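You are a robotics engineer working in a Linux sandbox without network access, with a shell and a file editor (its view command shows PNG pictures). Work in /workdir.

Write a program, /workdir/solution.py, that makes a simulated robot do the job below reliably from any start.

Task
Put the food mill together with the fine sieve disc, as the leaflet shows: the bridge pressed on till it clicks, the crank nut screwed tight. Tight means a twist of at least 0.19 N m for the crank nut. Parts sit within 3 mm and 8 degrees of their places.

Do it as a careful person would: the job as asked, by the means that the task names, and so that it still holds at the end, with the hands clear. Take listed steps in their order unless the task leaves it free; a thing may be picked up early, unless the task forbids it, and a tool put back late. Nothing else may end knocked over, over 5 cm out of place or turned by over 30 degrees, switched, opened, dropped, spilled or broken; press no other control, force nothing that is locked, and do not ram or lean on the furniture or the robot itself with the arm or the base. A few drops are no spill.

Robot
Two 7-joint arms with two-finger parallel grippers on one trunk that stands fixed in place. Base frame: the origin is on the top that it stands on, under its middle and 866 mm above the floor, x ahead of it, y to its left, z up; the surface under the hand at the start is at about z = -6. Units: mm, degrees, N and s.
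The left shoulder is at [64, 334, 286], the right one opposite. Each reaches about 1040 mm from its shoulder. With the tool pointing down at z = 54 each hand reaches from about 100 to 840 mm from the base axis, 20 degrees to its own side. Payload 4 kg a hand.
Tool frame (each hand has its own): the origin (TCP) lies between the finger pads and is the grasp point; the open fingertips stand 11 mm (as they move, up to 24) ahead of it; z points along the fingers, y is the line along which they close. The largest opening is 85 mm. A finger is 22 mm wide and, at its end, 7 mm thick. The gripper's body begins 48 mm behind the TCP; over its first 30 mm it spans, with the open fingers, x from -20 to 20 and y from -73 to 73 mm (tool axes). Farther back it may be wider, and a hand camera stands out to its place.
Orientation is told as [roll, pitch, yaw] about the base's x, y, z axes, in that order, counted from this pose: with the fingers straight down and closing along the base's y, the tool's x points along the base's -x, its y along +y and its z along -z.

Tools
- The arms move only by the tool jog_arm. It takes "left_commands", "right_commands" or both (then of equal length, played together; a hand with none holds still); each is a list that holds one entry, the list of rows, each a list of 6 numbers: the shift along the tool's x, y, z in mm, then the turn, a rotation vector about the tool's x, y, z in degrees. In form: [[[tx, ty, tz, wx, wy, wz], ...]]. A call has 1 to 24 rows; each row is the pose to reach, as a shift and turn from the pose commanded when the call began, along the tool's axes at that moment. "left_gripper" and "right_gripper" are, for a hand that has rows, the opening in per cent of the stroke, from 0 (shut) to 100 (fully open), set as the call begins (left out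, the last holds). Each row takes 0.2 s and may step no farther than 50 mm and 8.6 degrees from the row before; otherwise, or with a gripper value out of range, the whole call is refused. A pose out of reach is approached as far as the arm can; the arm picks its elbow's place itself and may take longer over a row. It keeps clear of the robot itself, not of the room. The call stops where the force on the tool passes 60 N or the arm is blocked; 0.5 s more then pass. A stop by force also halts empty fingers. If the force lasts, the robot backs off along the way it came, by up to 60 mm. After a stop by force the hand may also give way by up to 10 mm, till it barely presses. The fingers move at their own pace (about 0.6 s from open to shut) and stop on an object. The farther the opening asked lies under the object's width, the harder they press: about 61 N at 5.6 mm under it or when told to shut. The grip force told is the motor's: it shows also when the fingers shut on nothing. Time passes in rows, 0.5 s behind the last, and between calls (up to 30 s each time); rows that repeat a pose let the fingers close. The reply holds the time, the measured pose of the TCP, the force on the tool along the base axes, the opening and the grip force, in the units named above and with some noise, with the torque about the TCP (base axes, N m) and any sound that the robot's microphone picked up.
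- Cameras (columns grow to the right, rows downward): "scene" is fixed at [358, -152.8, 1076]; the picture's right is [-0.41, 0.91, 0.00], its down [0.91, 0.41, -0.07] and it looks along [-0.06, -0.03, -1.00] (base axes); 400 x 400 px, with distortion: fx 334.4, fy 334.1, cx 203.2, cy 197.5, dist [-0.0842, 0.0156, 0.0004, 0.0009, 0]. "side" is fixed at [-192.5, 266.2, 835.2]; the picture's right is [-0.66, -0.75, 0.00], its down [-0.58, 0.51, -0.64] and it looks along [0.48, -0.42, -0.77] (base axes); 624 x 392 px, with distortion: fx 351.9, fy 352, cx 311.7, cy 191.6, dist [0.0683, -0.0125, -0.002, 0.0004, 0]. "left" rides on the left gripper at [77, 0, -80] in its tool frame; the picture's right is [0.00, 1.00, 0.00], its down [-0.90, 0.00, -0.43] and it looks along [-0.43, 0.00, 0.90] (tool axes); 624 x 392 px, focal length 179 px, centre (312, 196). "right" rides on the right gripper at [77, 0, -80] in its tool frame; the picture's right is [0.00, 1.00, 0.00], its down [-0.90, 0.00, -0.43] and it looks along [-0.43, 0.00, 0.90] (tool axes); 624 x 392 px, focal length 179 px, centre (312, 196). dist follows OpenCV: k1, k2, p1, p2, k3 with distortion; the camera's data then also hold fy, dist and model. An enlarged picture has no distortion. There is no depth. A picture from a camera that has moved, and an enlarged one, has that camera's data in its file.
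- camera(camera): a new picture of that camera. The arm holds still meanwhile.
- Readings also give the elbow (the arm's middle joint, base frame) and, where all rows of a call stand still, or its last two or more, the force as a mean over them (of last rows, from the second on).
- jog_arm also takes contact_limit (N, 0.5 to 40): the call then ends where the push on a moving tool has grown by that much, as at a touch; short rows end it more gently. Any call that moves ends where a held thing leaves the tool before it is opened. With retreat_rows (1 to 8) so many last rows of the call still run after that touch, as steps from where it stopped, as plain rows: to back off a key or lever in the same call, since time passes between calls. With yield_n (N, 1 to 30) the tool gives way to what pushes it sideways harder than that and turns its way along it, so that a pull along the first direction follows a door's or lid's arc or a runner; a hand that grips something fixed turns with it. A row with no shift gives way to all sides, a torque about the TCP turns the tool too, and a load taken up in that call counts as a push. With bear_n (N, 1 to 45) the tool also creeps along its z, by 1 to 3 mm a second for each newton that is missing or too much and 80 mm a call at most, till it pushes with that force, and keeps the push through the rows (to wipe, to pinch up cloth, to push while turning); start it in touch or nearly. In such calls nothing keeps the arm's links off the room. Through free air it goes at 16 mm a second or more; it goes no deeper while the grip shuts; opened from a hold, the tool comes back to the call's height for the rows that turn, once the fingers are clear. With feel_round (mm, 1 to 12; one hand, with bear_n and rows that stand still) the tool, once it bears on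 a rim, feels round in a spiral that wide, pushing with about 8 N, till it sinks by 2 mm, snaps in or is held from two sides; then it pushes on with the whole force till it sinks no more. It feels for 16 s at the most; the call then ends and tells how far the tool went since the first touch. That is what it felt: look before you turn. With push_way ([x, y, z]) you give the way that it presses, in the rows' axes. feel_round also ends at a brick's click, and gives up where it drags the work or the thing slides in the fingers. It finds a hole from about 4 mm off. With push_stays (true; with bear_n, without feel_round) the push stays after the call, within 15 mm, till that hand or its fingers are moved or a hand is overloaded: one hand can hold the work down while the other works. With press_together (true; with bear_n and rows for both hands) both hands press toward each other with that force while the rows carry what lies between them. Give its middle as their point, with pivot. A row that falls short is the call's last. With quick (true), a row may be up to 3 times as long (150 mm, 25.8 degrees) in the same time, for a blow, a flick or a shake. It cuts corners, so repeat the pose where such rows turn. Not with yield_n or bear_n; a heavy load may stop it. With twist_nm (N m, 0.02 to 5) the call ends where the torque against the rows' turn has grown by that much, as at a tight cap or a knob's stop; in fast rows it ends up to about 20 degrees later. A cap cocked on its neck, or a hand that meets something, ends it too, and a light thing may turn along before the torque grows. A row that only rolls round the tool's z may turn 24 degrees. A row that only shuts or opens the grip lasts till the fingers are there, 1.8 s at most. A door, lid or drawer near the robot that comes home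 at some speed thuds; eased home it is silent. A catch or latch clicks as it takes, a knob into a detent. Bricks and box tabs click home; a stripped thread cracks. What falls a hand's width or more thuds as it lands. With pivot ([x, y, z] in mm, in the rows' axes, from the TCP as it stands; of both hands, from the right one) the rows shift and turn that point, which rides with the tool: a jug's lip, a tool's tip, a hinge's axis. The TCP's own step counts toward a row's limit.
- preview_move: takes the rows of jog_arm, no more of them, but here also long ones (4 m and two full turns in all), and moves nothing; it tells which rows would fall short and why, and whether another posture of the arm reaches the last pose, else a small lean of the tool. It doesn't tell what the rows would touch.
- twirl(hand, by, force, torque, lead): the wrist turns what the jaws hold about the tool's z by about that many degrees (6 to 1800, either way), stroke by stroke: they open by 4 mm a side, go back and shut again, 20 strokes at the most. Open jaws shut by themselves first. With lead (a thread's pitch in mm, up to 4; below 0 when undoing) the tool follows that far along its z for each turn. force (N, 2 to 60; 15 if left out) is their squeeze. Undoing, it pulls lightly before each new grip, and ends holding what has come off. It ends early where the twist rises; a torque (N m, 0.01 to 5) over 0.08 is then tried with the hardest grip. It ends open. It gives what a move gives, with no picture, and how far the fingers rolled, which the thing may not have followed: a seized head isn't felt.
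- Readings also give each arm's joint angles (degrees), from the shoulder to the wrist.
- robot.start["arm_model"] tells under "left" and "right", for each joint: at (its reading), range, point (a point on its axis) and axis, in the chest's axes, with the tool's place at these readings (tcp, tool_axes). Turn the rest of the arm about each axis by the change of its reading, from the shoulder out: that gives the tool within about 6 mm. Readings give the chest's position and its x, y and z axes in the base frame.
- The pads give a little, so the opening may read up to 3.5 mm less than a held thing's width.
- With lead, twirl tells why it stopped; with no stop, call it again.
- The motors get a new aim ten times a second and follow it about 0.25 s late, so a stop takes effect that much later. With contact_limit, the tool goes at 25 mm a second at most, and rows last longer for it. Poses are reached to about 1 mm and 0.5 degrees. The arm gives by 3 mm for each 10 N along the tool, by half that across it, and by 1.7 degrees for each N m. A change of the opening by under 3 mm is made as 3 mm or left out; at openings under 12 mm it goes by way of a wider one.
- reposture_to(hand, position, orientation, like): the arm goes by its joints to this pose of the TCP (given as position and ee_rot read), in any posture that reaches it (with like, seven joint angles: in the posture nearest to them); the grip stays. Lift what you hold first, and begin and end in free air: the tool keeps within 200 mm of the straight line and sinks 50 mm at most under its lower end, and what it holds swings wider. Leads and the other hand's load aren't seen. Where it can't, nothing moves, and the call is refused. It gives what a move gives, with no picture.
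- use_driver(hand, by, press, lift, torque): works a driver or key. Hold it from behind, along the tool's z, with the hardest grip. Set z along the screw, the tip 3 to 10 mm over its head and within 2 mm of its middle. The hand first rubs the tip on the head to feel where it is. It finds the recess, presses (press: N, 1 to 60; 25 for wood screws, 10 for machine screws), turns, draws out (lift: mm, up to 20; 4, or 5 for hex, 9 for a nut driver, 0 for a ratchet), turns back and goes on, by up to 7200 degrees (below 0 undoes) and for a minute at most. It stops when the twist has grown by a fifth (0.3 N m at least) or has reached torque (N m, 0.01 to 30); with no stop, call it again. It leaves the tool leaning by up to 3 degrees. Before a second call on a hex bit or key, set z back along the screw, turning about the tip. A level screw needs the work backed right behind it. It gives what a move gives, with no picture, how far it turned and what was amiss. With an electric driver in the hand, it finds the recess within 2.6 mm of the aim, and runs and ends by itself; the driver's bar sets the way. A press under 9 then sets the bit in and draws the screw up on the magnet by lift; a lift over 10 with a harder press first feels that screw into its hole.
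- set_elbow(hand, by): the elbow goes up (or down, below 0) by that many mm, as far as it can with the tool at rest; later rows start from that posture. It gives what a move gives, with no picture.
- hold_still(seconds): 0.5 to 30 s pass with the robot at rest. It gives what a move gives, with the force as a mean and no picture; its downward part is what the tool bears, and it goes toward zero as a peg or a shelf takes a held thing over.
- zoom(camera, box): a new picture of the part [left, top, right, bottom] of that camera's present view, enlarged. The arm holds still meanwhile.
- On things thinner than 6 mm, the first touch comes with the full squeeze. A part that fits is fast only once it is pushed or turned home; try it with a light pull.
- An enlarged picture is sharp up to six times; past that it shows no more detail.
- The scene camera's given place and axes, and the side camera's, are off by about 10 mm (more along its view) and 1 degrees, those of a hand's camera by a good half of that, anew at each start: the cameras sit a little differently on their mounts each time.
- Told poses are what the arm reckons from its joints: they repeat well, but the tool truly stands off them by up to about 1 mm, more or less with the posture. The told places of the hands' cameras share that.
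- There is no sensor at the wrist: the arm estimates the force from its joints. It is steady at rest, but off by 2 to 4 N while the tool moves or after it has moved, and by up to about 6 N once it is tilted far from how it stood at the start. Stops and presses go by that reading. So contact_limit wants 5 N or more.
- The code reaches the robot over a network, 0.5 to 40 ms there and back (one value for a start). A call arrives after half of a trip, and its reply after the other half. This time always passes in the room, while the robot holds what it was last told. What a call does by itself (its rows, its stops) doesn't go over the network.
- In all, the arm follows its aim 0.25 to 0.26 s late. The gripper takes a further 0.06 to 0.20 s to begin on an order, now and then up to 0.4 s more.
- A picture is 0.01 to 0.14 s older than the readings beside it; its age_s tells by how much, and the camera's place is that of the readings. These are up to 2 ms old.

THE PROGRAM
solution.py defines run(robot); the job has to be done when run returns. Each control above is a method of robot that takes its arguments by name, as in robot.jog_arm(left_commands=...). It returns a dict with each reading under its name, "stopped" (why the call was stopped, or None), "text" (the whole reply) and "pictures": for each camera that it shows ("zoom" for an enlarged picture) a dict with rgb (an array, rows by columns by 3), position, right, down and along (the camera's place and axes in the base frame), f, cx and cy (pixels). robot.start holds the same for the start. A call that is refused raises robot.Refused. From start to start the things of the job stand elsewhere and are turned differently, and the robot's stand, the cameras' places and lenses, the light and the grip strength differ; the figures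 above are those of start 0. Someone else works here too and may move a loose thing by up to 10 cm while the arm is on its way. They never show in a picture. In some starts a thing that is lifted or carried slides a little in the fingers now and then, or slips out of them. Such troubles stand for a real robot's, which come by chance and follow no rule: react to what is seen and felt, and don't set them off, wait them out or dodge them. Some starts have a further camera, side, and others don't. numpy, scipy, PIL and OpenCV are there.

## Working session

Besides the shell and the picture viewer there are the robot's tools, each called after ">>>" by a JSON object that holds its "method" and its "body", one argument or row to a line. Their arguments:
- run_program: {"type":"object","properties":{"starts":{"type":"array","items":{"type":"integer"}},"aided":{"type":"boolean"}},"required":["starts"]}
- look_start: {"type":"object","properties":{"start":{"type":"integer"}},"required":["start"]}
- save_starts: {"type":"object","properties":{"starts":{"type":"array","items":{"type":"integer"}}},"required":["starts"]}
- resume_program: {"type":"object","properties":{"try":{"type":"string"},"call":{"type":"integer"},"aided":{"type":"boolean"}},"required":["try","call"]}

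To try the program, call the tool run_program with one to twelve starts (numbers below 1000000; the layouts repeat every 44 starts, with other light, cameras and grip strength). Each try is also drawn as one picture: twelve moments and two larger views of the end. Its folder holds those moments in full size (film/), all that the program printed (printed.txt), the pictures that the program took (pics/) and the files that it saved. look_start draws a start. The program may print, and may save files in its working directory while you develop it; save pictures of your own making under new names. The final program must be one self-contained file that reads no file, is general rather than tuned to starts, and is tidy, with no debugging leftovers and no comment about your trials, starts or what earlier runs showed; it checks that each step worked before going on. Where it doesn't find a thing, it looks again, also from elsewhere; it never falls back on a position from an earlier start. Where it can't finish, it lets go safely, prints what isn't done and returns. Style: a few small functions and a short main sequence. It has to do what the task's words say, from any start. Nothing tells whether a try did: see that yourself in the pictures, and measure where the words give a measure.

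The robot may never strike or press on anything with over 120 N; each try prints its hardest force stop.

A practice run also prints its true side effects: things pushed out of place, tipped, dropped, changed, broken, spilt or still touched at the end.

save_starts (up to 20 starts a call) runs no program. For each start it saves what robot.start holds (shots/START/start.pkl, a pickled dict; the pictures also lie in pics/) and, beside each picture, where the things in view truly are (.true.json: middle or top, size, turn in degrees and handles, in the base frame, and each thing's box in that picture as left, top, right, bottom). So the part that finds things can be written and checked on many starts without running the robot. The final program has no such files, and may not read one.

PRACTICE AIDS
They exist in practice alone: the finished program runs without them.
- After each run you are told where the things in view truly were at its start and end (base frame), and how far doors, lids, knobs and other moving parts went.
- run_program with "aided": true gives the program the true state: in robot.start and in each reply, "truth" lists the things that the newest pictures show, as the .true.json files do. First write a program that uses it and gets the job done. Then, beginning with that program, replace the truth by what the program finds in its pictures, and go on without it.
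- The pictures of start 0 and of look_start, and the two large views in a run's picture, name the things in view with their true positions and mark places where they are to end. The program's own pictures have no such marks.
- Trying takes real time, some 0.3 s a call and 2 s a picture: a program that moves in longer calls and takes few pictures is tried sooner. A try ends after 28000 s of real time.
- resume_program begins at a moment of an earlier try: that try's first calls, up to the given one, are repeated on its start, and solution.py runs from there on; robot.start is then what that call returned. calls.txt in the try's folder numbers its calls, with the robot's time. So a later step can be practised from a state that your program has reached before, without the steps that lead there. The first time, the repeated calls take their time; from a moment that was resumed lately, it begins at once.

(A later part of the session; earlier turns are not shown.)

```bash
cd /workdir && ls -la . dev tmp && cat dev/a_base.py dev/b_shapes.py
```

```text
.:
total 68
drwxr-xr-x  9 agent agent  4096 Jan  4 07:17 .
drwxr-xr-x 22 root  root   4096 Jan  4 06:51 ..
drwxr-xr-x  2 agent agent  4096 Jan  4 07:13 data
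drwxr-xr-x  2 agent agent  4096 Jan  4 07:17 dev
drwxr-xr-x  2 agent agent  4096 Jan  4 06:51 pics
drwxr-xr-x 10 agent agent  4096 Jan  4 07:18 runs
drwxr-xr-x 46 agent agent  4096 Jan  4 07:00 shots
-rw-r--r--  1 agent agent 25914 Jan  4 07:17 solution.py
drwxr-xr-x  3 agent agent  4096 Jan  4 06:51 start0
drwxr-xr-x  2 agent agent  4096 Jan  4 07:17 tmp

dev:
total 84
drwxr-xr-x 2 agent agent  4096 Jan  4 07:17 .
drwxr-xr-x 9 agent agent  4096 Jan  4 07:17 ..
-rw-r--r-- 1 agent agent  1547 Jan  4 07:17 a_base.py
-rw-r--r-- 1 agent agent  6159 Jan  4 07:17 b_shapes.py
-rw-r--r-- 1 agent agent  6538 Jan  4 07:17 c_vision.py
-rw-r--r-- 1 agent agent  1813 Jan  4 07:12 cal1.py
-rw-r--r-- 1 agent agent  5775 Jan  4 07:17 d_arm.py
-rw-r--r-- 1 agent agent   942 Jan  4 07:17 dbg.py
-rw-r--r-- 1 agent agent  5109 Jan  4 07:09 explore_lib.py
-rw-r--r-- 1 agent agent 12455 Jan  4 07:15 geo.py
-rw-r--r-- 1 agent agent   959 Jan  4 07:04 kin.py
-rw-r--r-- 1 agent agent  3940 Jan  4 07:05 lib0.py
-rwxr-xr-x 1 agent agent   967 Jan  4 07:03 mont.py
-rw-r--r-- 1 agent agent   479 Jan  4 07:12 util.py

tmp:
total 9952
drwxr-xr-x 2 agent agent    4096 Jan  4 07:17 .
drwxr-xr-x 9 agent agent    4096 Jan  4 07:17 ..
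-rw-r--r-- 1 agent agent 1995405 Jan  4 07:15 a.png
-rw-r--r-- 1 agent agent 4210262 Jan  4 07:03 b.png
-rw-r--r-- 1 agent agent 2217728 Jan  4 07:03 c.png
-rw-r--r-- 1 agent agent    4953 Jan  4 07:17 exp1.py
-rw-r--r-- 1 agent agent     814 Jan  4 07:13 g1.py
-rw-r--r-- 1 agent agent     860 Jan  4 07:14 g2.py
-rw-r--r-- 1 agent agent     772 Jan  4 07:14 g3.py
-rw-r--r-- 1 agent agent    1650 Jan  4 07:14 g4.py
-rw-r--r-- 1 agent agent    1156 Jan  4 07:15 g5.py
-rw-r--r-- 1 agent agent 1721725 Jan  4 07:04 m.png
from functools import lru_cache

import cv2
import numpy as np
from numpy.linalg import inv, norm
from scipy.ndimage import map_coordinates
from scipy.optimize import differential_evolution
from scipy.spatial import ConvexHull, cKDTree
from scipy.spatial.transform import Rotation

X, Y, Z = np.eye(3)


class Trouble(Exception):
    """A step did not come out as it should."""


# ---------------------------------------------------------------- poses (4 x 4, mm and degrees)

def pose(place=(0, 0, 0), axes=np.eye(3)):
    T = np.eye(4)
    T[:3, :3], T[:3, 3] = axes, place
    return T


def nudge(six):
    """The pose for a shift and a rotation vector, or a stack of them."""
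    T = np.tile(np.eye(4), six.shape[:-1] + (1, 1))
    T[..., :3, :3], T[..., :3, 3] = Rotation.from_rotvec(six[..., 3:6], degrees=True).as_matrix(), six[..., :3]
    return T


def as_six(T):
    return np.r_[T[:3, 3], Rotation.from_matrix(T[:3, :3]).as_rotvec(degrees=True)]


def turn(axis, degrees):
    return nudge(np.r_[0, 0, 0, axis * degrees])


def apply(T, points):
    return points @ np.swapaxes(T[..., :3, :3], -1, -2) + T[..., None, :3, 3]


def unit(v):
    return v / (norm(v, axis=-1, keepdims=True) + 1e-12)


def angle(a, b):
    return np.degrees(np.arccos(np.clip((unit(a) * unit(b)).sum(-1), -1, 1)))


def heading(T):
    return np.degrees(np.arctan2(T[1, 0], T[0, 0]))


def swing(a, b):
    """The shortest turn that takes direction a to direction b."""
    return turn(unit(np.cross(a, b) + 1e-9 * X), angle(a, b))


DOWN = turn(Y, 180)


# ---------------------------------------------------------------- shapes

class Shape:
    """Convex solids, lines drawn on them and plain screens; holds samples of the edges that a camera can see."""

    def __init__(self, solids, lines=(), screens=(), scale=1.0, spacing=1.0):
        hulls = [ConvexHull(points * scale) for points in (*solids, *screens)]
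        self.faces = [np.unique(hull.equations.round(5), axis=0) for hull in hulls]
        self.corners = np.vstack([hull.points for hull in hulls])
        edges = [(a * scale, b * scale, facing, facing) for line, facing in lines for a, b in zip(line, line[1:])]
        for hull in hulls[:len(solids)]:
            normals = hull.equations[:, :3]
            edges += [(hull.points[corner[k - 1]], hull.points[corner[k - 2]], normals[i], normals[j])
                      for i, corner in enumerate(hull.simplices) for k, j in enumerate(hull.neighbors[i])
                      if j > i and normals[i] @ normals[j] < 0.9999]
        edges = np.array(edges, float)
        length = norm(edges[:, 1] - edges[:, 0], axis=1)
        run = np.arange(spacing / 2, length.sum(), spacing)
        i = np.searchsorted(length.cumsum(), run)
        self.ways, self.normals = unit(edges[i, 1] - edges[i, 0]), edges[i, 2:]
        self.points = edges[i, 1] - self.ways * (length.cumsum()[i] - run)[:, None]
        bend = (self.normals[:, 0] * self.normals[:, 1]).sum(1)
        self.sharp = (bend < 0.85) | (bend > 0.9999)

    def hides(self, points, eye):
        hidden = np.zeros(len(points), bool)
        for faces in self.faces:
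            here, there = (p @ faces[:, :3].T + faces[:, 3] + 0.1 for p in (points, eye))
            share = here / (here - there + 1e-12)
            hidden |= np.where(here > there, share, 0).max(1).clip(0) < np.where(here < there, share, 1).min(1).clip(max=1)
        return hidden

    def visible(self, eye):
        front = ((eye - self.points)[:, None] * self.normals).sum(-1) > 0
        shown = np.flatnonzero(front.any(1) & (self.sharp | ~front.all(1)))
        return shown[~self.hides(self.points[shown], eye)]

    def distance(self, points):
        return np.min([(points @ faces[:, :3].T + faces[:, 3]).max(-1) for faces in self.faces], axis=0)


def ring(radius, z, x=0, span=(0, 360), count=48):
    a = np.radians(np.linspace(*span, count + 1))
    return np.c_[x + radius * np.cos(a), radius * np.sin(a), z + 0 * a]


def lathe(*profile, **how):
    return np.vstack([ring(radius, z, **how) for radius, z in profile])


def shell(*profile):
    return [lathe(*profile, span=(a, a + 15), count=1) for a in range(0, 360, 15)]


def box(xs, ys, zs):
    xs, ys = (v if isinstance(v, tuple) else (-v, v) for v in (xs, ys))
    return np.array([(x, y, z) for x in xs for y in ys for z in zs], float)


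def mill_shapes(scale):
    """The parts as the leaflet draws them, each with z along the mill's axis."""
    blade = [ring(r, -9.2 + 27.2 * np.linspace(0, 1, 43) ** 1.5, span=(0, 210), count=42) for r in (12, 49)]
    vanes = [np.vstack([rim[[k, k + 3]] - drop * Z for rim in blade for drop in (0.3, 2.3)]) for k in range(0, 42, 3)]
    handle = apply(pose(-10 * Z) @ turn(X, 90), lathe((7.9, 98), (10.3, 150), (9, 170.5)))
    parts = {
        'pan': ([box((78 * s, 103.7 * s), 11.9, (-3.9, 0)) for s in (1, -1)] + [handle]
                + [lathe((3, 0), (3, 9), (1.5, 12), x=x) for x in (94, -94)],
                [(ring(83, 0, span=(a + 9, a + 171)), Z) for a in (0, 180)]
                + [(ring(r, z, count=96), Z) for r, z in ((79.9, 0), (54, -60), (46.8, -72))],
                shell((80.6, 0), (83, 0), (54.6, -60), (57, -60)) + shell((54.6, -60), (57, -60), (54.6, -75), (57, -75))),
        'disc': ([lathe((53.2, 0.3), (53.2, 3), count=96), lathe((11, 3), (11, 16)),
                  lathe((2.9, 16), (2.9, 29.3), (1.5, 32))],),
        'paddle': ([lathe((12, 0), (12, 18)), lathe((7.5, 18), (7.5, 62), (5.8, 66)), box(3.5, 3.5, (66, 76.5)),
                    lathe((3, 76.5), (3, 85), (2, 86))],
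                   [(np.vstack([blade[0][0], blade[1], blade[0][-1]]), facing) for facing in (Z, -Z)], vanes),
        'bridge': ([box(104, 12.9, (0.7, 6.05))] + [box((30 * s, 70.1 * s), 13.1, (5.6, 7.8)) for s in (1, -1)],
                   [(ring(r, z, x), facing) for r, x in ((8.2, 0), (3.7, 94), (3.7, -94))
                    for z, facing in ((6.05, Z), (0, -Z))]),
        'crank': ([box(11.95, 11.95, (0, 11.1)), box((11, 76), 8.8, (3.3, 7.7)), lathe((7, 7.7), (7, 17), x=64),
                   lathe((7, 15.5), (11, 19.7), (11, 40.3), (6.6, 44.8), x=64)],
                  [(box(3.85, 3.85, [z])[[0, 1, 3, 2, 0]], facing) for z, facing in ((11.1, Z), (0, -Z))]),
        'nut': ([lathe((13.7, 3.7), (13.7, 12.7), (12.6, 14)), lathe((11.5, 0), (11.5, 3.7))],
                [(ring(4.95, 14), Z), (ring(3.3, 14), Z), (ring(3.3, 0), -Z)])}
    return {name: Shape(*part, scale=scale, spacing=0.6 if name == 'nut' else 1.0) for name, part in parts.items()}


def fingertip(gap):
    """How far the fingertips stand ahead of the TCP at an opening."""
    return np.sqrt(57.8 ** 2 - (gap / 2 - 5.7) ** 2) - 33.6


@lru_cache(64)
def hand_shape(gap):
    """The gripper in the tool's frame; its lines are the edges of the finger pads."""
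    tip, y = fingertip(gap), gap / 2
    heel = tip - 37.5
    lines = [np.array(line) for line in (
        [(11, y + 1.46, tip - 7), (11, y + 1.46, heel), (11, y + 6.57, heel), (11, y + 6.57, tip - 7)],
        [(11, y + 1.46, tip - 0.55), (11, y + 6.57, tip - 0.55)], [(-11, y, tip - 8), (-11, y, heel)])]
    finger = [box(11, (y, y + 7), (heel, tip)), box(7, (y, y + 14), (heel - 12, tip - 12)),
              np.vstack([box(19, (y + 1, y + 14), [heel]), box(19, (5, 20), [-80])]),
              np.vstack([box(14, (y + 8, y + 32), [heel - 9]), box(14, (45, 68), [-75])])]
    body = [box(20, 38, (-80, -48)), box((-52, 38), 38, (-145, -78)), box((38, 95), 14, (-125, -84)),
            box((-46, 80), 46, (-310, -135))]
    both = np.array([[1, 1, 1], [1, -1, 1]])
    return Shape([], [(line * s, X) for line in lines for s in both], [f * s for f in finger for s in both] + body)
```

```bash
cd /workdir && cat dev/c_vision.py dev/d_arm.py dev/dbg.py
```

```text
# ---------------------------------------------------------------- seeing

def find_edges(rgb):
    """Edge points to a fraction of a pixel, and the direction across each."""
    picture = cv2.GaussianBlur(rgb.astype(np.float32), (0, 0), 1.1)
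    light = cv2.GaussianBlur(picture.mean(2), (0, 0), 8)[..., None] + 25
    gx, gy = (cv2.Sobel(picture, -1, k, 1 - k) / light for k in (1, 0))
    xx, yy, xy = (gx * gx).sum(2), (gy * gy).sum(2), 2 * (gx * gy).sum(2)
    across, strength = np.arctan2(xy, xx - yy) / 2, 1000 * np.sqrt((xx + yy + np.hypot(xy, xx - yy)) / 2)
    dx, dy, faint = np.cos(across), np.sin(across), max(80, 2.5 * np.median(strength))
    v, u = np.nonzero(cv2.Canny(np.int16(strength * dx), np.int16(strength * dy), faint, 1.8 * faint, L2gradient=True))
    dx, dy = dx[v, u], dy[v, u]
    before, on, after = (map_coordinates(strength, [v + k * dy, u + k * dx], order=1) for k in (-1, 0, 1))
    peak = np.clip((before - after) / (2 * (before - 2 * on + after) - 1e-6), -0.7, 0.7)
    return np.c_[u + peak * dx, v + peak * dy], across[v, u]


class View:
    """A hand camera's picture, with its edges and the hand's pose."""

    def __init__(self, arm, picture):
        self.arm, self.gap, self.rgb = arm, arm.gap, picture['rgb']
        self.focal, self.middle = picture['f'], np.array([picture['cx'], picture['cy']]) - 0.5
        self.tool = told_camera(picture) @ inv(arm.told_mount)
        self.last = np.array(self.rgb.shape[1::-1]) - 1
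        self.edges, self.across = find_edges(self.rgb)
        u, v = np.round(self.edges).astype(int).clip(0, self.last).T
        blank = np.ones((8, *self.rgb.shape[:2]), np.uint8)
        blank[:, v, u] = np.cos(2 * self.across - np.arange(8)[:, None] * np.pi / 4) < 0.8
        self.apart = np.array([cv2.distanceTransform(b, cv2.DIST_L2, 3).clip(0, 60) for b in blank], np.float16)
        self.apart[:, [0, -1]] = self.apart[:, :, [0, -1]] = 20

    @property
    def camera(self):
        return self.tool @ self.arm.mount

    def pixels(self, M, points):
        seen = apply(M, points)
        return seen[..., :2] / np.maximum(seen[..., 2:], 1) * self.focal + self.middle

    def outline(self, shape, T, others=()):
        """The shape's edge samples that show in this picture, their pixels and the direction across each."""
        M = inv(self.camera) @ T
        shown = shape.visible(inv(M)[:3, 3])
        for other, place in (*others, (hand_shape(self.gap), self.tool)):
            shown = shown[~other.hides(apply(inv(place) @ T, shape.points[shown]), (inv(place) @ self.camera)[:3, 3])]
        points = shape.points[shown]
        spots = self.pixels(M, points)
        du, dv = (self.pixels(M, points + 0.1 * shape.ways[shown]) - spots).T
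        inside = ((spots > 2) & (spots < self.last - 2)).all(1)
        return points[inside], spots[inside], np.arctan2(du, -dv)[inside]

    def nearness(self, poses, points, across, soft=3.0):
        """For each pose, how close the samples come to edges that run their way (0 to 1)."""
        u, v = np.moveaxis((self.pixels(inv(self.camera) @ poses, points) + 0.5).astype(int), -1, 0)
        apart = self.apart[np.round(across * 8 / np.pi).astype(int) % 8, v.clip(0, self.last[1]), u.clip(0, self.last[0])]
        return (1 / (1 + apart.astype(np.float32) / soft)).sum(-1) / max(len(points), 1)

    def misses(self, spots, across, within):
        """How far across each sample its edge lies, in pixels; infinite where there is none within reach."""
        def key(where, way):
            return np.c_[where, 1.6 * within * np.cos(2 * way), 1.6 * within * np.sin(2 * way)]
        far, i = cKDTree(key(self.edges, self.across)).query(key(spots, across), distance_upper_bound=within)
        du, dv = (self.edges[i % len(self.edges)] - spots).T
        return np.where(np.isfinite(far), du * np.cos(across) + dv * np.sin(across), np.inf)


def told_camera(picture):
    axes = np.array([picture['right'], picture['down'], picture['along']]).T
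    return pose(picture['position'], Rotation.from_matrix(axes).as_matrix())


def thin(outline, count):
    points, _, across = outline
    keep = np.linspace(0, len(points), min(count, len(points)), endpoint=False).astype(int)
    return points[keep], across[keep]


def best_nudge(rate, spread):
    """The nudge within the spread that rates highest."""
    found = differential_evolution(lambda six: -rate(nudge(six.T)), [(-s, s) for s in spread], 'randtobest1bin',
                                   maxiter=90, popsize=30, tol=0.003, recombination=0.95, seed=0, polish=False,
                                   vectorized=True, updating='deferred')
    return nudge(found.x)


def snap(sights, place, leeway, reaches=(6, 4, 3, 3, 2, 2)):
    """Least squares on the edges. sights: (view, shape, others); place(x, view): the pose; leeway: how free x is."""
    x = np.zeros(len(leeway))
    for within in reaches:
        normal, pull = np.diag(1 / np.square(leeway)), -x / np.square(leeway)
        for view, shape, others in sights:
            points, spots, across = view.outline(shape, place(x, view), others)
            miss = view.misses(spots, across, within)
            weight = min(1, 150 / max(len(miss), 1)) / (1 + (3 * miss / within) ** 2) ** 2
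            moved = np.array([inv(view.camera) @ place(x + dx, view) for dx in 1e-3 * np.eye(len(x))])
            slope = ((view.pixels(moved, points) - spots) * np.c_[np.cos(across), np.sin(across)]).sum(-1) / 1e-3
            normal, pull = normal + (slope * weight) @ slope.T, pull + slope @ (weight * miss.clip(-99, 99))
        x = x + np.linalg.solve(normal, pull)
    return x


def match(views, shape, T, others=()):
    """The share of the shape's outline that lies on edges in the pictures."""
    hits = [abs(view.misses(*view.outline(shape, T, others)[1:], 2.5)) < 1.5 for view in views]
    return np.mean([hit.sum() / max(len(hit), 40) for hit in hits])


def fit(views, shape, T, spread, others=()):
    """The pose near T at which the shape fits the pictures best, and its match."""
    middle = pose(shape.points.mean(0))
    samples = [(view, *thin(view.outline(shape, T, others), 110)) for view in views]
    T = T @ middle @ best_nudge(lambda N: sum(view.nearness(T @ middle @ N @ inv(middle), *sample)
                                              for view, *sample in samples), spread) @ inv(middle)
    T = T @ nudge(snap([(view, shape, others) for view in views], lambda x, _: T @ nudge(x), np.array(spread) / 3))
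    return T, match(views, shape, T, others)


# ---------------------------------------------------------------- the arms

JOINT_LIMITS = np.array([175, 126, 175, 145, 175, 117, 175])
UPPER_ARM, FOREARM, WRIST_TO_TCP = 420.8, 314.4, 309.5
CLEAR_HEIGHT = 190


def zyz(R):
    return np.degrees([np.arctan2(R[..., 1, 2], R[..., 0, 2]), np.arccos(np.clip(R[..., 2, 2], -1, 1)),
                       np.arctan2(R[..., 2, 1], -R[..., 2, 0])])


def raised(T, height):
    return pose(max(0, height - T[2, 3]) * Z) @ T


class Arm:
    def __init__(self, robot, side):
        self.robot, self.side, self.outward = robot, side, 1 if side == 'left' else -1
        self.shoulder = np.array([60, 330 * self.outward, 286.0])
        self.signs = np.array([-1, 1, 1, 1, 1, 1, 1] if side == 'left' else [1, 1, -1, 1, -1, 1, -1])
        self.note(robot.start)
        self.lens = robot.start['pictures'][side]
        self.mount = self.told_mount = inv(self.tool) @ told_camera(self.lens)

    def note(self, reply):
        self.reply = reply
        position, angles, self.gap, self.force, self.torque, self.joints = (
            np.array(reply[f'{self.side}_{name}'])[()]
            for name in ('position', 'ee_rot', 'grip_width', 'contact_force', 'ft_torque', 'joint angles'))
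        self.tool = pose(position, Rotation.from_euler('xyz', angles, degrees=True).as_matrix()) @ DOWN
        return reply['stopped']

    def jog(self, rows, gap=None, **how):
        how[self.side + '_commands'] = [np.array(rows, float).tolist()]
        if gap is not None:
            how[self.side + '_gripper'] = float(np.clip(gap / 0.85, 0, 100))
        return self.note(self.robot.jog_arm(**how))

    def grip(self, gap):
        self.jog(np.zeros((3, 6)), gap)

    def move(self, T, step=30, **how):
        """Goes straight to a pose; tells why it stopped, if it did."""
        six = as_six(inv(self.tool) @ T)
        count = min(23, int(max(norm(six[:3]) / step, norm(six[3:]) / 8)) + 1)
        return self.jog([six * min(k / count, 1) for k in range(1, count + 2)], **how)

    def posture(self, tools):
        """For each tool pose, joint angles with the elbow up, and how awkward they are (infinite: out of reach)."""
        wrist = (tools[:, :3, 3] - WRIST_TO_TCP * tools[:, :3, 2] - self.shoulder)[:, None]
        reach, aside = norm(wrist, axis=-1, keepdims=True), unit(np.cross(Z, wrist))
        along = np.clip((UPPER_ARM ** 2 - FOREARM ** 2 + reach ** 2) / (2 * reach), 0, UPPER_ARM - 1)
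        swivel = np.radians(np.arange(-45, 46, 5))[:, None]
        elbow = along * unit(wrist) + np.sqrt(UPPER_ARM ** 2 - along ** 2) * (
            np.cos(swivel) * np.cross(unit(wrist), aside) + np.sin(swivel) * aside)
        hinge = unit(np.cross(elbow, wrist))
        upper, fore = (np.stack([np.cross(hinge, z), hinge, z], -1) for z in (unit(elbow), unit(wrist - elbow)))
        hand = np.swapaxes(fore, -1, -2) @ (tools @ turn(Z, 180))[:, None, :3, :3]
        joints = np.stack([*zyz(upper), angle(elbow, wrist - elbow), *zyz(hand)], -1) * self.signs
        spare = JOINT_LIMITS - abs(joints)
        cost = (swivel[:, 0] / 0.6) ** 2 + 6 * ((1 - spare / [40, 20, 40, 8, 40, 20, 40]).clip(0) ** 2).sum(-1)
        cost += 6 * (1 - joints[..., 5] / 20).clip(0) ** 2
        cost[(spare < [10, 5, 10, 3, 10, 4, 12]).any(-1) | (joints[..., 3] < 25) | (reach[..., 0] < 200)] = np.inf
        return joints[np.arange(len(tools)), cost.argmin(1)], cost.min(1)

    def travel(self, T):
        """Rises clear of the things, crosses over and comes down to a pose."""
        if self.tool[2, 3] < CLEAR_HEIGHT - 5:
            self.move(raised(self.tool, CLEAR_HEIGHT))
        above = raised(T, CLEAR_HEIGHT)
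        angles = Rotation.from_matrix((above @ DOWN)[:3, :3]).as_euler('xyz', degrees=True)
        self.note(self.robot.reposture_to(hand=self.side, position=above[:3, 3].tolist(), orientation=angles.tolist(),
                                          like=self.posture(above[None])[0][0].tolist()))
        if self.move(T) or norm(as_six(inv(self.tool) @ T)) > 5:
            raise Trouble(f'the {self.side} hand did not get to its place')

    def park(self):
        self.travel(pose((300, 540 * self.outward, 330)) @ turn(Z, 150 * self.outward) @ DOWN)

    def zoom(self, box):
        return View(self, self.robot.zoom(camera=self.side, box=[int(round(k)) for k in box])['pictures']['zoom'])

    def photo(self, points, margin=10):
        """An enlarged picture that takes in the points, with a margin in mm."""
        seen, size = apply(inv(self.tool @ self.mount), points), np.array(self.lens['rgb'].shape[1::-1])
        low, high = ((seen[:, :2] + m) / seen[:, 2:].clip(1) * self.lens['f'] + size / 2 for m in (-margin, margin))
        low, high = low.min(0).clip(0, size), high.max(0).clip(0, size)
        half = size / 2 * max(*(high - low) / size, 1 / 6)
        middle = np.clip((low + high) / 2, half, size - half)
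        return self.zoom([*middle - half, *middle + half])

    def face(self, eye, point):
        """Brings the camera to eye, with the point in view clear of the fingers."""
        tools = np.array([pose(eye) @ turn(Z, way) @ turn(Y, lean) @ turn(Z, yaw) @ DOWN @ pose(-self.mount[:3, 3])
                          for lean in (0, 15, 30) for way in range(0, 360, 45 if lean else 360)
                          for yaw in range(0, 360, 15)])
        x, y, z = apply(inv(tools @ self.mount), point[None])[:, 0].T
        joints, cost = self.posture(tools)
        cost += abs(joints - self.joints).max(1) / 90 + angle(tools[:, :3, 2], -Z) / 15 + 2 * abs(x / z)
        cost[(abs(x) > 0.6 * z) | (y < -0.55 * z) | (y > -0.15 * z)] = np.inf
        if np.isinf(cost.min()):
            raise Trouble('no posture gives that view')
        self.travel(tools[cost.argmin()])

# ---- debugging aids (dev only)
import pickle, time
np.set_printoptions(precision=2, suppress=True, linewidth=200)
DATA=[]; LAST={}
def show(A,tag=''):
    r=A.reply
    extra=[l for l in r['text'].split('\n') if not l.startswith(('left_','right_','chest','time_s')) and 'joints allow' not in l]
    print('  ',tag,A.side[0],r['time_s'],A.tool[:3,3],r[A.side+'_ee_rot'],'w',A.gap,r[A.side+'_gripper_force'],'F',A.force,'T',A.torque,*extra)
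def truth(r): return {t['name']:t for t in r.get('truth',[])}
def overlay(view,items,name):
    im=view.rgb[...,::-1].copy()
    for shape,T,others in items:
        _,s,a=view.outline(shape,T,others); m=abs(view.misses(s,a,2.5))<1.5
        for q,o in zip(np.round(s).astype(int),m): cv2.circle(im,(int(q[0]),int(q[1])),0,(0,255,0) if o else (255,0,255),-1)
    im=im[::-1,::-1].copy()
    if name:
        LAST['n']=LAST.get('n',0)+1; cv2.imwrite('ov%03d_%s.png'%(LAST['n'],name),im)
    return im
```

```bash
cd /workdir && cat tmp/exp1.py; cat dev/mont.py; cat dev/util.py
```

```text
FULL={'pan':('food mill pan',(0,-47,-44)),'disc':('fine sieve disc',(0,0,16)),'paddle':('mill paddle',(0,12.3,37)),'bridge':('mill bridge',(0,0,4)),'crank':('mill crank',(32,0,22.4)),'nut':('crank nut',(0,0,7))}
SEAT={'disc':pose(-72*Z),'paddle':pose(-56*Z),'bridge':pose(),'crank':pose(10*Z)@turn(Z,90),'nut':pose(21*Z)}
def sized(T,s): return pose(T[:3,3]*s,T[:3,:3])
def stereo(A,shape,T,dist=270,ways=((90,22),(270,22)),margin=14):
    c=apply(T,shape.points).mean(0);vs=[]
    for az,ob in ways:
        A.face(c+dist*(turn(Z,az)@turn(Y,ob))[:3,2],c); vs.append(A.photo(apply(T,shape.corners),margin))
    return vs
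def aim(A,T,tol=0.25,n=8):
    for i in range(n):
        e=as_six(inv(A.tool)@T); d=(T[:3,3]-A.tool[:3,3])
        if norm(d[:2])<tol and abs(d[2])<1 and abs(e[5])<0.3: break
        A.move(T,step=5)
    print('   aim',i,(T[:3,3]-A.tool[:3,3]),as_six(inv(A.tool)@T)[3:])
def run(robot):
    L,R=Arm(robot,'left'),Arm(robot,'right');TR=truth(robot.start)
    s=0.96;S=mill_shapes(s)
    at={n:pose(TR[f]['centre'])@turn(Z,TR[f]['yaw'])@pose(-s*np.array(c)) for n,(f,c) in FULL.items()}
    L.park();R.park()
    for A in (R,L):
        fv=[]
        for w in (10,50,85):
            A.grip(w); fv.append(A.photo(apply(A.tool,hand_shape(A.gap).points),14))
        sm=[(v,*thin(v.outline(hand_shape(v.gap),v.tool),110)) for v in fv]
        A.mount=inv(best_nudge(lambda N:sum(v.nearness(v.tool@N,*x) for v,*x in sm),[16]*3+[2]*3))@A.mount
        pv=stereo(A,S['pan'],at['pan'],240,((90,25),(180,25),(270,25)))
        T,m=fit(pv,S['pan'],at['pan'],[8,8,8,.5,.5,3])
        x=snap([(v,hand_shape(v.gap),()) for v in fv]+[(v,S['pan'],()) for v in pv],lambda x,v:v.tool@nudge(x[:6])@(np.eye(4) if v in fv else inv(v.tool)@T@nudge(x[6:12])@np.diag([1+x[12]/100]*3+[1])),[2,2,2,1,1,1,3,3,3,.1,.1,2,3],(8,6,6,4,4,3,3,2,2))
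        A.mount=inv(nudge(x[:6]))@A.mount;at['pan']=T@nudge(x[6:12]);s*=1+x[12]/100;S=mill_shapes(s)
        print(A.side,m,x,s*208,at['pan'][:3,3],heading(at['pan']),match(pv,S['pan'],at['pan']))
        if A is R: A.park()
    done=['pan']
    for n,A,w,tipz,entry in (('disc',L,22,5,20),('paddle',R,15,32,16),('bridge',R,26,-5,30),('crank',R,24,0.5,20),('nut',R,27.4,2.5,9)):
        vs=stereo(A,S[n],at[n]);T,m=fit(vs,S[n],at[n],[6,6,6,4,4,4]);print(n,m,T[:3,3],T[:3,2]*57.3,heading(T))
        w*=s
        G=np.array([turn(Z,y)@pose((tipz*s+fingertip(w))*Z)@DOWN for y in (range(0,360,15) if n in('disc','paddle','nut') else (0,180))])
        goal=at['pan']@sized(SEAT[n],s)
        c1=A.posture(T@G)[1]
        if n in ('disc','nut'):
            g=G[c1.argmin()];goals=np.array([goal@turn(Z,y) for y in range(0,360,15)]);q,c=A.posture(goals@g);goal=goals[(c+abs(abs(q[:,6])-(0 if n=='nut' else 100))/100).argmin()]
        else: g=G[(c1+A.posture(goal@G)[1]).argmin()]
        seat=inv(at['pan'])@goal
        A.grip(w+16);A.travel(pose(60*Z)@T@g);A.move(T@g,step=5,contact_limit=10);show(A,'at')
        A.grip(w+3);A.grip(0);show(A,'shut')
        A.move(pose(30*Z)@A.tool,step=5);show(A,'lift')
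        def inhand(H):
            v=A.photo(apply(A.tool@H,S[n].corners),6);P,m=fit([v],S[n],v.tool@H,[3,3,3,4,4,4]);overlay(v,[(S[n],P,())],n)
            H=inv(v.tool)@P;print('   inhand',round(m,2),as_six(g@H));return H
        H=inhand(inv(g))
        A.travel(pose((entry+12)*Z)@goal@inv(H));show(A,'over')
        H=inhand(H)
        v=A.photo(apply(at['pan'],S['pan'].corners[S['pan'].corners[:,1]>-85]),6);oth=[(S[k],at[k]) for k in done[1:]]+[(S[n],v.tool@H)]
        P,m=fit([v],S['pan'],at['pan'],[5,5,.3,.05,.05,3],oth);overlay(v,[(S['pan'],P,oth)],'pan');print('   pan',round(m,2),as_six(inv(at['pan'])@P))
        if n=='crank': goal=at['paddle']@pose(66*s*Z)@turn(Z,90)
        if n=='paddle': goal=pose((at['disc']@pose(16*s*Z))[:3,3],goal[:3,:3])
        if n=='nut': goal=pose((at['paddle']@pose(77*s*Z))[:3,3],goal[:3,:3])
        aim(A,pose((entry*s+3)*Z)@goal@inv(H))
        for dz in ((14,-3) if n=='bridge' else (12.5,-3) if n=='crank' else (-3,)):
            A.move(pose(dz*Z)@goal@inv(H),step=1.5,contact_limit=6);show(A,'down');print('   off',as_six(inv(goal)@A.tool@H))
            if dz>0: aim(A,pose(dz*Z)@goal@inv(H))
        H2=inhand(H);print('   off',as_six(inv(goal)@A.tool@H2))
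        if n=='bridge':
            for f in (12,25,40):
                A.jog(np.zeros((8,6)),bear_n=f);show(A,'press');print('   off',as_six(inv(goal)@A.tool@H))
        if n=='nut': break
        A.grip(w+10);show(A,'open');A.move(pose(60*Z)@A.tool,step=10)
        done.append(n);at[n]=goal
        vs=stereo(A,S[n],goal,230)
        for k in done[::-1]:
            oth=[(S[j],at[j]) for j in done if j!=k]
            P,m=fit(vs,S[k],at[k],[3,3,3,2,2,5] if k!='pan' else [3,3,1,.1,.1,2],oth);print('  after',k,round(m,2),as_six(inv(at[k])@P));at[k]=P
        for v in vs: overlay(v,[(S[k],at[k],[(S[j],at[j]) for j in done if j!=k]) for k in done],'after')
        if A is L: A.park()
#!/usr/bin/env python3
"""mont.py out cols files... : montage"""
import sys,cv2,numpy as np,os
def mont(ims,cols,size=(624,392),labels=None):
    out=[]
    for k,i in enumerate(ims):
        s=min(size[0]/i.shape[1],size[1]/i.shape[0]); j=cv2.resize(i,None,fx=s,fy=s,interpolation=cv2.INTER_AREA) if abs(s-1)>1e-3 else i
        c=np.zeros((size[1],size[0],3),np.uint8); j=j[:size[1],:size[0]]; c[:j.shape[0],:j.shape[1]]=j
        if labels: cv2.putText(c,labels[k],(3,14),0,0.45,(0,255,255),1,cv2.LINE_AA)
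        out.append(c)
    while len(out)%cols: out.append(out[0]*0)
    return np.vstack([np.hstack(out[i:i+cols]) for i in range(0,len(out),cols)])
if __name__=='__main__':
    ims=[cv2.imread(f) for f in sys.argv[3:]]
    if os.environ.get('FLIP'): ims=[i[::-1,::-1].copy() for i in ims]
    sc=float(os.environ.get('SC',1))
    cv2.imwrite(sys.argv[1],mont(ims,int(sys.argv[2]),(int(624*sc),int(392*sc)),[os.path.basename(f)[:-4] for f in sys.argv[3:]]))
import pickle,cv2,numpy as np,sys
sys.path.insert(0,'/workdir/dev')
from a_base import *
from mont import mont
np.set_printoptions(precision=2,suppress=True,linewidth=170)
NOM=pose((77, 0, -80)) @ turn(Y, -25.5) @ turn(Z, 90)
def load(f):
    D=pickle.load(open(f,'rb'))
    for d in D['data']: d['pic']['rgb']=cv2.imdecode(d['pic']['rgb'],1)
    return D
def campose(p): return pose(p['position'],Rotation.from_matrix(np.array([p['right'],p['down'],p['along']]).T).as_matrix())
```

```bash
cd /workdir && python3 - <<'E'
s=open('dev/c_vision.py').read()
s=s.replace("""[(-s, s) for s in spread], 'randtobest1bin',
                                   maxiter=90, popsize=30, tol=0.003, recombination=0.95, seed=0, polish=False,
                                   vectorized=True, updating='deferred')""","""[(-s, s) for s in spread], maxiter=90, popsize=30,
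                                   strategy='randtobest1bin', tol=0.003, recombination=0.95, seed=0, polish=False,
                                   vectorized=True, updating='deferred')""")
open('dev/c_vision.py','w').write(s)
E
cat dev/a_base.py dev/b_shapes.py dev/c_vision.py dev/d_arm.py dev/dbg.py tmp/exp1.py > solution.py; nproc; free -g
```

```text
2
               total        used        free      shared  buff/cache   available
Mem:               3           0           3           0           0           3
Swap:              0           0           0
```

>>> {"method": "run_program", "body": {
  "starts": [23],
  "aided": true
}}

```text
start 23: the program ran to its end; ended at 379 s after 225 calls; force stops 0; side effects: fm nut is still touched; picture: runs/009_start23/film.png
truly, at the start (base frame, mm): food mill pan middle [382.0, 147.0, 44.0], turned -99.0 degrees; fine sieve disc middle [318.0, 422.0, 19.0], turned -10.0 degrees; mill paddle middle [307.0, -54.0, 52.0], turned -78.0 degrees; mill crank middle [327.0, -183.0, 33.0], turned -98.0 degrees; mill bridge middle [420.0, -134.0, 18.0], turned -98.0 degrees; crank nut middle [205.0, -149.0, 10.0], turned 24.0 degrees; nutcracker lever middle [735.0, 253.0, 195.0], turned to -0.0 degrees (shut 0.0, open 62.0); food mill right board middle [340.0, -123.0, 12.0], turned -98.0 degrees; hazelnut cup middle [264.0, -321.0, 30.0], turned -128.0 degrees; food mill leaflet middle [627.0, -24.0, 125.0], turned -98.0 degrees
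truly, at the end (base frame, mm): food mill pan middle [381.0, 146.0, 44.0], turned -99.0 degrees; fine sieve disc middle [424.0, 140.0, 33.0], turned -66.0 degrees; mill paddle middle [434.0, 138.0, 69.0], turned -100.0 degrees; mill crank middle [457.0, 134.0, 101.0], turned 9.0 degrees; mill bridge middle [423.0, 140.0, 90.0], turned -99.0 degrees; crank nut middle [424.0, 142.0, 134.0], turned -138.0 degrees; food mill leaflet middle [627.0, -24.0, 125.0], turned -98.0 degrees; food mill right board middle [340.0, -123.0, 12.0], turned -98.0 degrees; food mill left board middle [402.0, 421.0, -2.0], turned -99.0 degrees; juice glass middle [382.0, 615.0, 33.0], turned 82.0 degrees; nutcracker lever middle [735.0, 253.0, 195.0], turned to -0.0 degrees (shut 0.0, open 62.0); nutcracker middle [705.0, 257.0, 28.0], turned -98.0 degrees; coarse sieve disc middle [468.0, 467.0, 19.0], turned -99.0 degrees; raclette pan middle [326.0, 826.0, 3.0], turned -8.0 degrees
truly, parts that move: nutcracker lever turns from 0 (shut) to 62 (open) degrees: -0 at the start, -0 to -0 on the way, -0 at the end; oat flaker crank turns from 0 (shut) to 360 (open) degrees: 0 at the start, 0 to 0 on the way, 0 at the end
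41.7 F [-1.5 -1.8 -0.7] T [ 0.25 -0.3  -0.15]
   inhand 0.74 [ 2.64 -0.15 -2.73 -0.73  0.28 -0.9 ]
   over r 285.2 [420.6 140.5 150.9] [0.8, -0.6, -8.3] w 22.6 41.7 F [-0.9 -0.5 -0.1] T [ 0.11 -0.2   0.1 ]
   inhand 0.75 [ 3.75  0.1  -4.21  0.87 -0.73 -0.52]
   pan 0.88 [ 0.28  0.07 -0.34 -0.01 -0.04  1.01]
   aim 7 [-0.33 -0.1  -0.06] [ 0.03  0.37 -0.1 ]
   down r 295.6 [420.6 140.8 133.9] [-0.6, 1.1, -8.2] w 22.2 42.1 F [ 1.5 -0.9  1.1] T [-0.02 -0.2   0.03]
   off [ 0.33 -0.51 13.18 -0.07  0.03 -0.09]
   aim 5 [-0.13  0.1   0.02] [-0.17 -0.33 -0.09]
   down r 302.0 [420.2 141.7 130.1] [-0.3, 0.9, -7.8] w 22.2 42.0 F [ 0.1 -1.2  1.3] T [ 0.08 -0.13 -0.02] stopped in row 6 (right hand): the force on the tool changed by as much as was asked; the commanded pose now lies on the row's line, as far along as the tool got
   off [-0.08  0.47  9.39  0.23 -0.17  0.3 ]
   inhand 0.71 [ 4.29 -0.01 -4.85  0.63 -1.05 -0.45]
   off [ 0.45  0.36  8.74 -0.01 -0.48  0.37]
   open r 303.6 [419.9 140.8 130.3] [-0.3, 0.9, -7.8] w 32.8 0.0 F [-1.  -0.8  0.9] T [ 0.08 -0.2  -0.05]
  after crank 0.12 [ 1.6  -0.49 -3.56 -1.65 -0.3  -3.2 ]
  after bridge 0.76 [-0.13 -0.42 -0.31 -0.12  0.24 -0.12]
  after paddle 0.61 [ 0.39  1.84  0.4   2.03 -0.01 -1.59]
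  after disc 0.77 [-0.48  0.95 -0.24  2.24 -2.88  1.65]
  after pan 0.84 [-0.29 -0.14 -0.18 -0.09  0.01  0.4 ]
nut 0.6251118475559239 [ 205.13 -147.58    0.85] [-0.66 -0.8  57.29] 25.07763035644411
   at r 351.0 [ 205.4 -146.7   28.1] [0.4, -1.0, 25.5] w 41.7 0.1 F [-1.   0.1  1.1] T [-0.11 -0.15  0.03]
   shut r 354.1 [ 205.4 -146.8   28.1] [0.4, -1.0, 25.5] w 26.1 42.2 F [-1.2  0.   1.1] T [-0.1  -0.17  0.03]
   lift r 356.1 [ 205.  -148.    57.4] [0.4, -1.0, 25.5] w 26.1 42.0 F [-1.  -0.2  0.3] T [-0.03 -0.17 -0.02]
   inhand 0.63 [-1.45 -0.02 -1.   -0.37  1.09 -1.02]
   over r 368.9 [422.5 141.7 153.7] [0.1, -0.7, -127.3] w 26.1 41.2 F [-1.7 -0.4  5. ] T [ 0.27 -0.17  0.09]
   inhand 0.65 [-1.42 -0.02 -0.99 -0.29  1.2   1.17]
   pan 0.88 [ 0.52 -0.21 -0.31 -0.01 -0.   -0.41]
   aim 7 [0.13 0.65 1.03] [-0.15  0.04 -0.24]
   down r 379.3 [422.1 139.4 140.5] [0.0, -1.1, -130.1] w 25.7 41.6 F [-1.  -0.5  2.9] T [ 0.07 -0.24  0.16] stopped in row 4 (right hand): the force on the tool changed by as much as was asked; the commanded pose now lies on the row's line, as far along as the tool got
   off [ 0.33  0.16 10.69 -0.14  0.07 -0.24]
   inhand 0.16 [-1.38 -1.04 -1.27 -1.83 -3.27  4.58]
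   off [ 0.35 -0.86 10.41 -1.76 -4.39  3.14]
```

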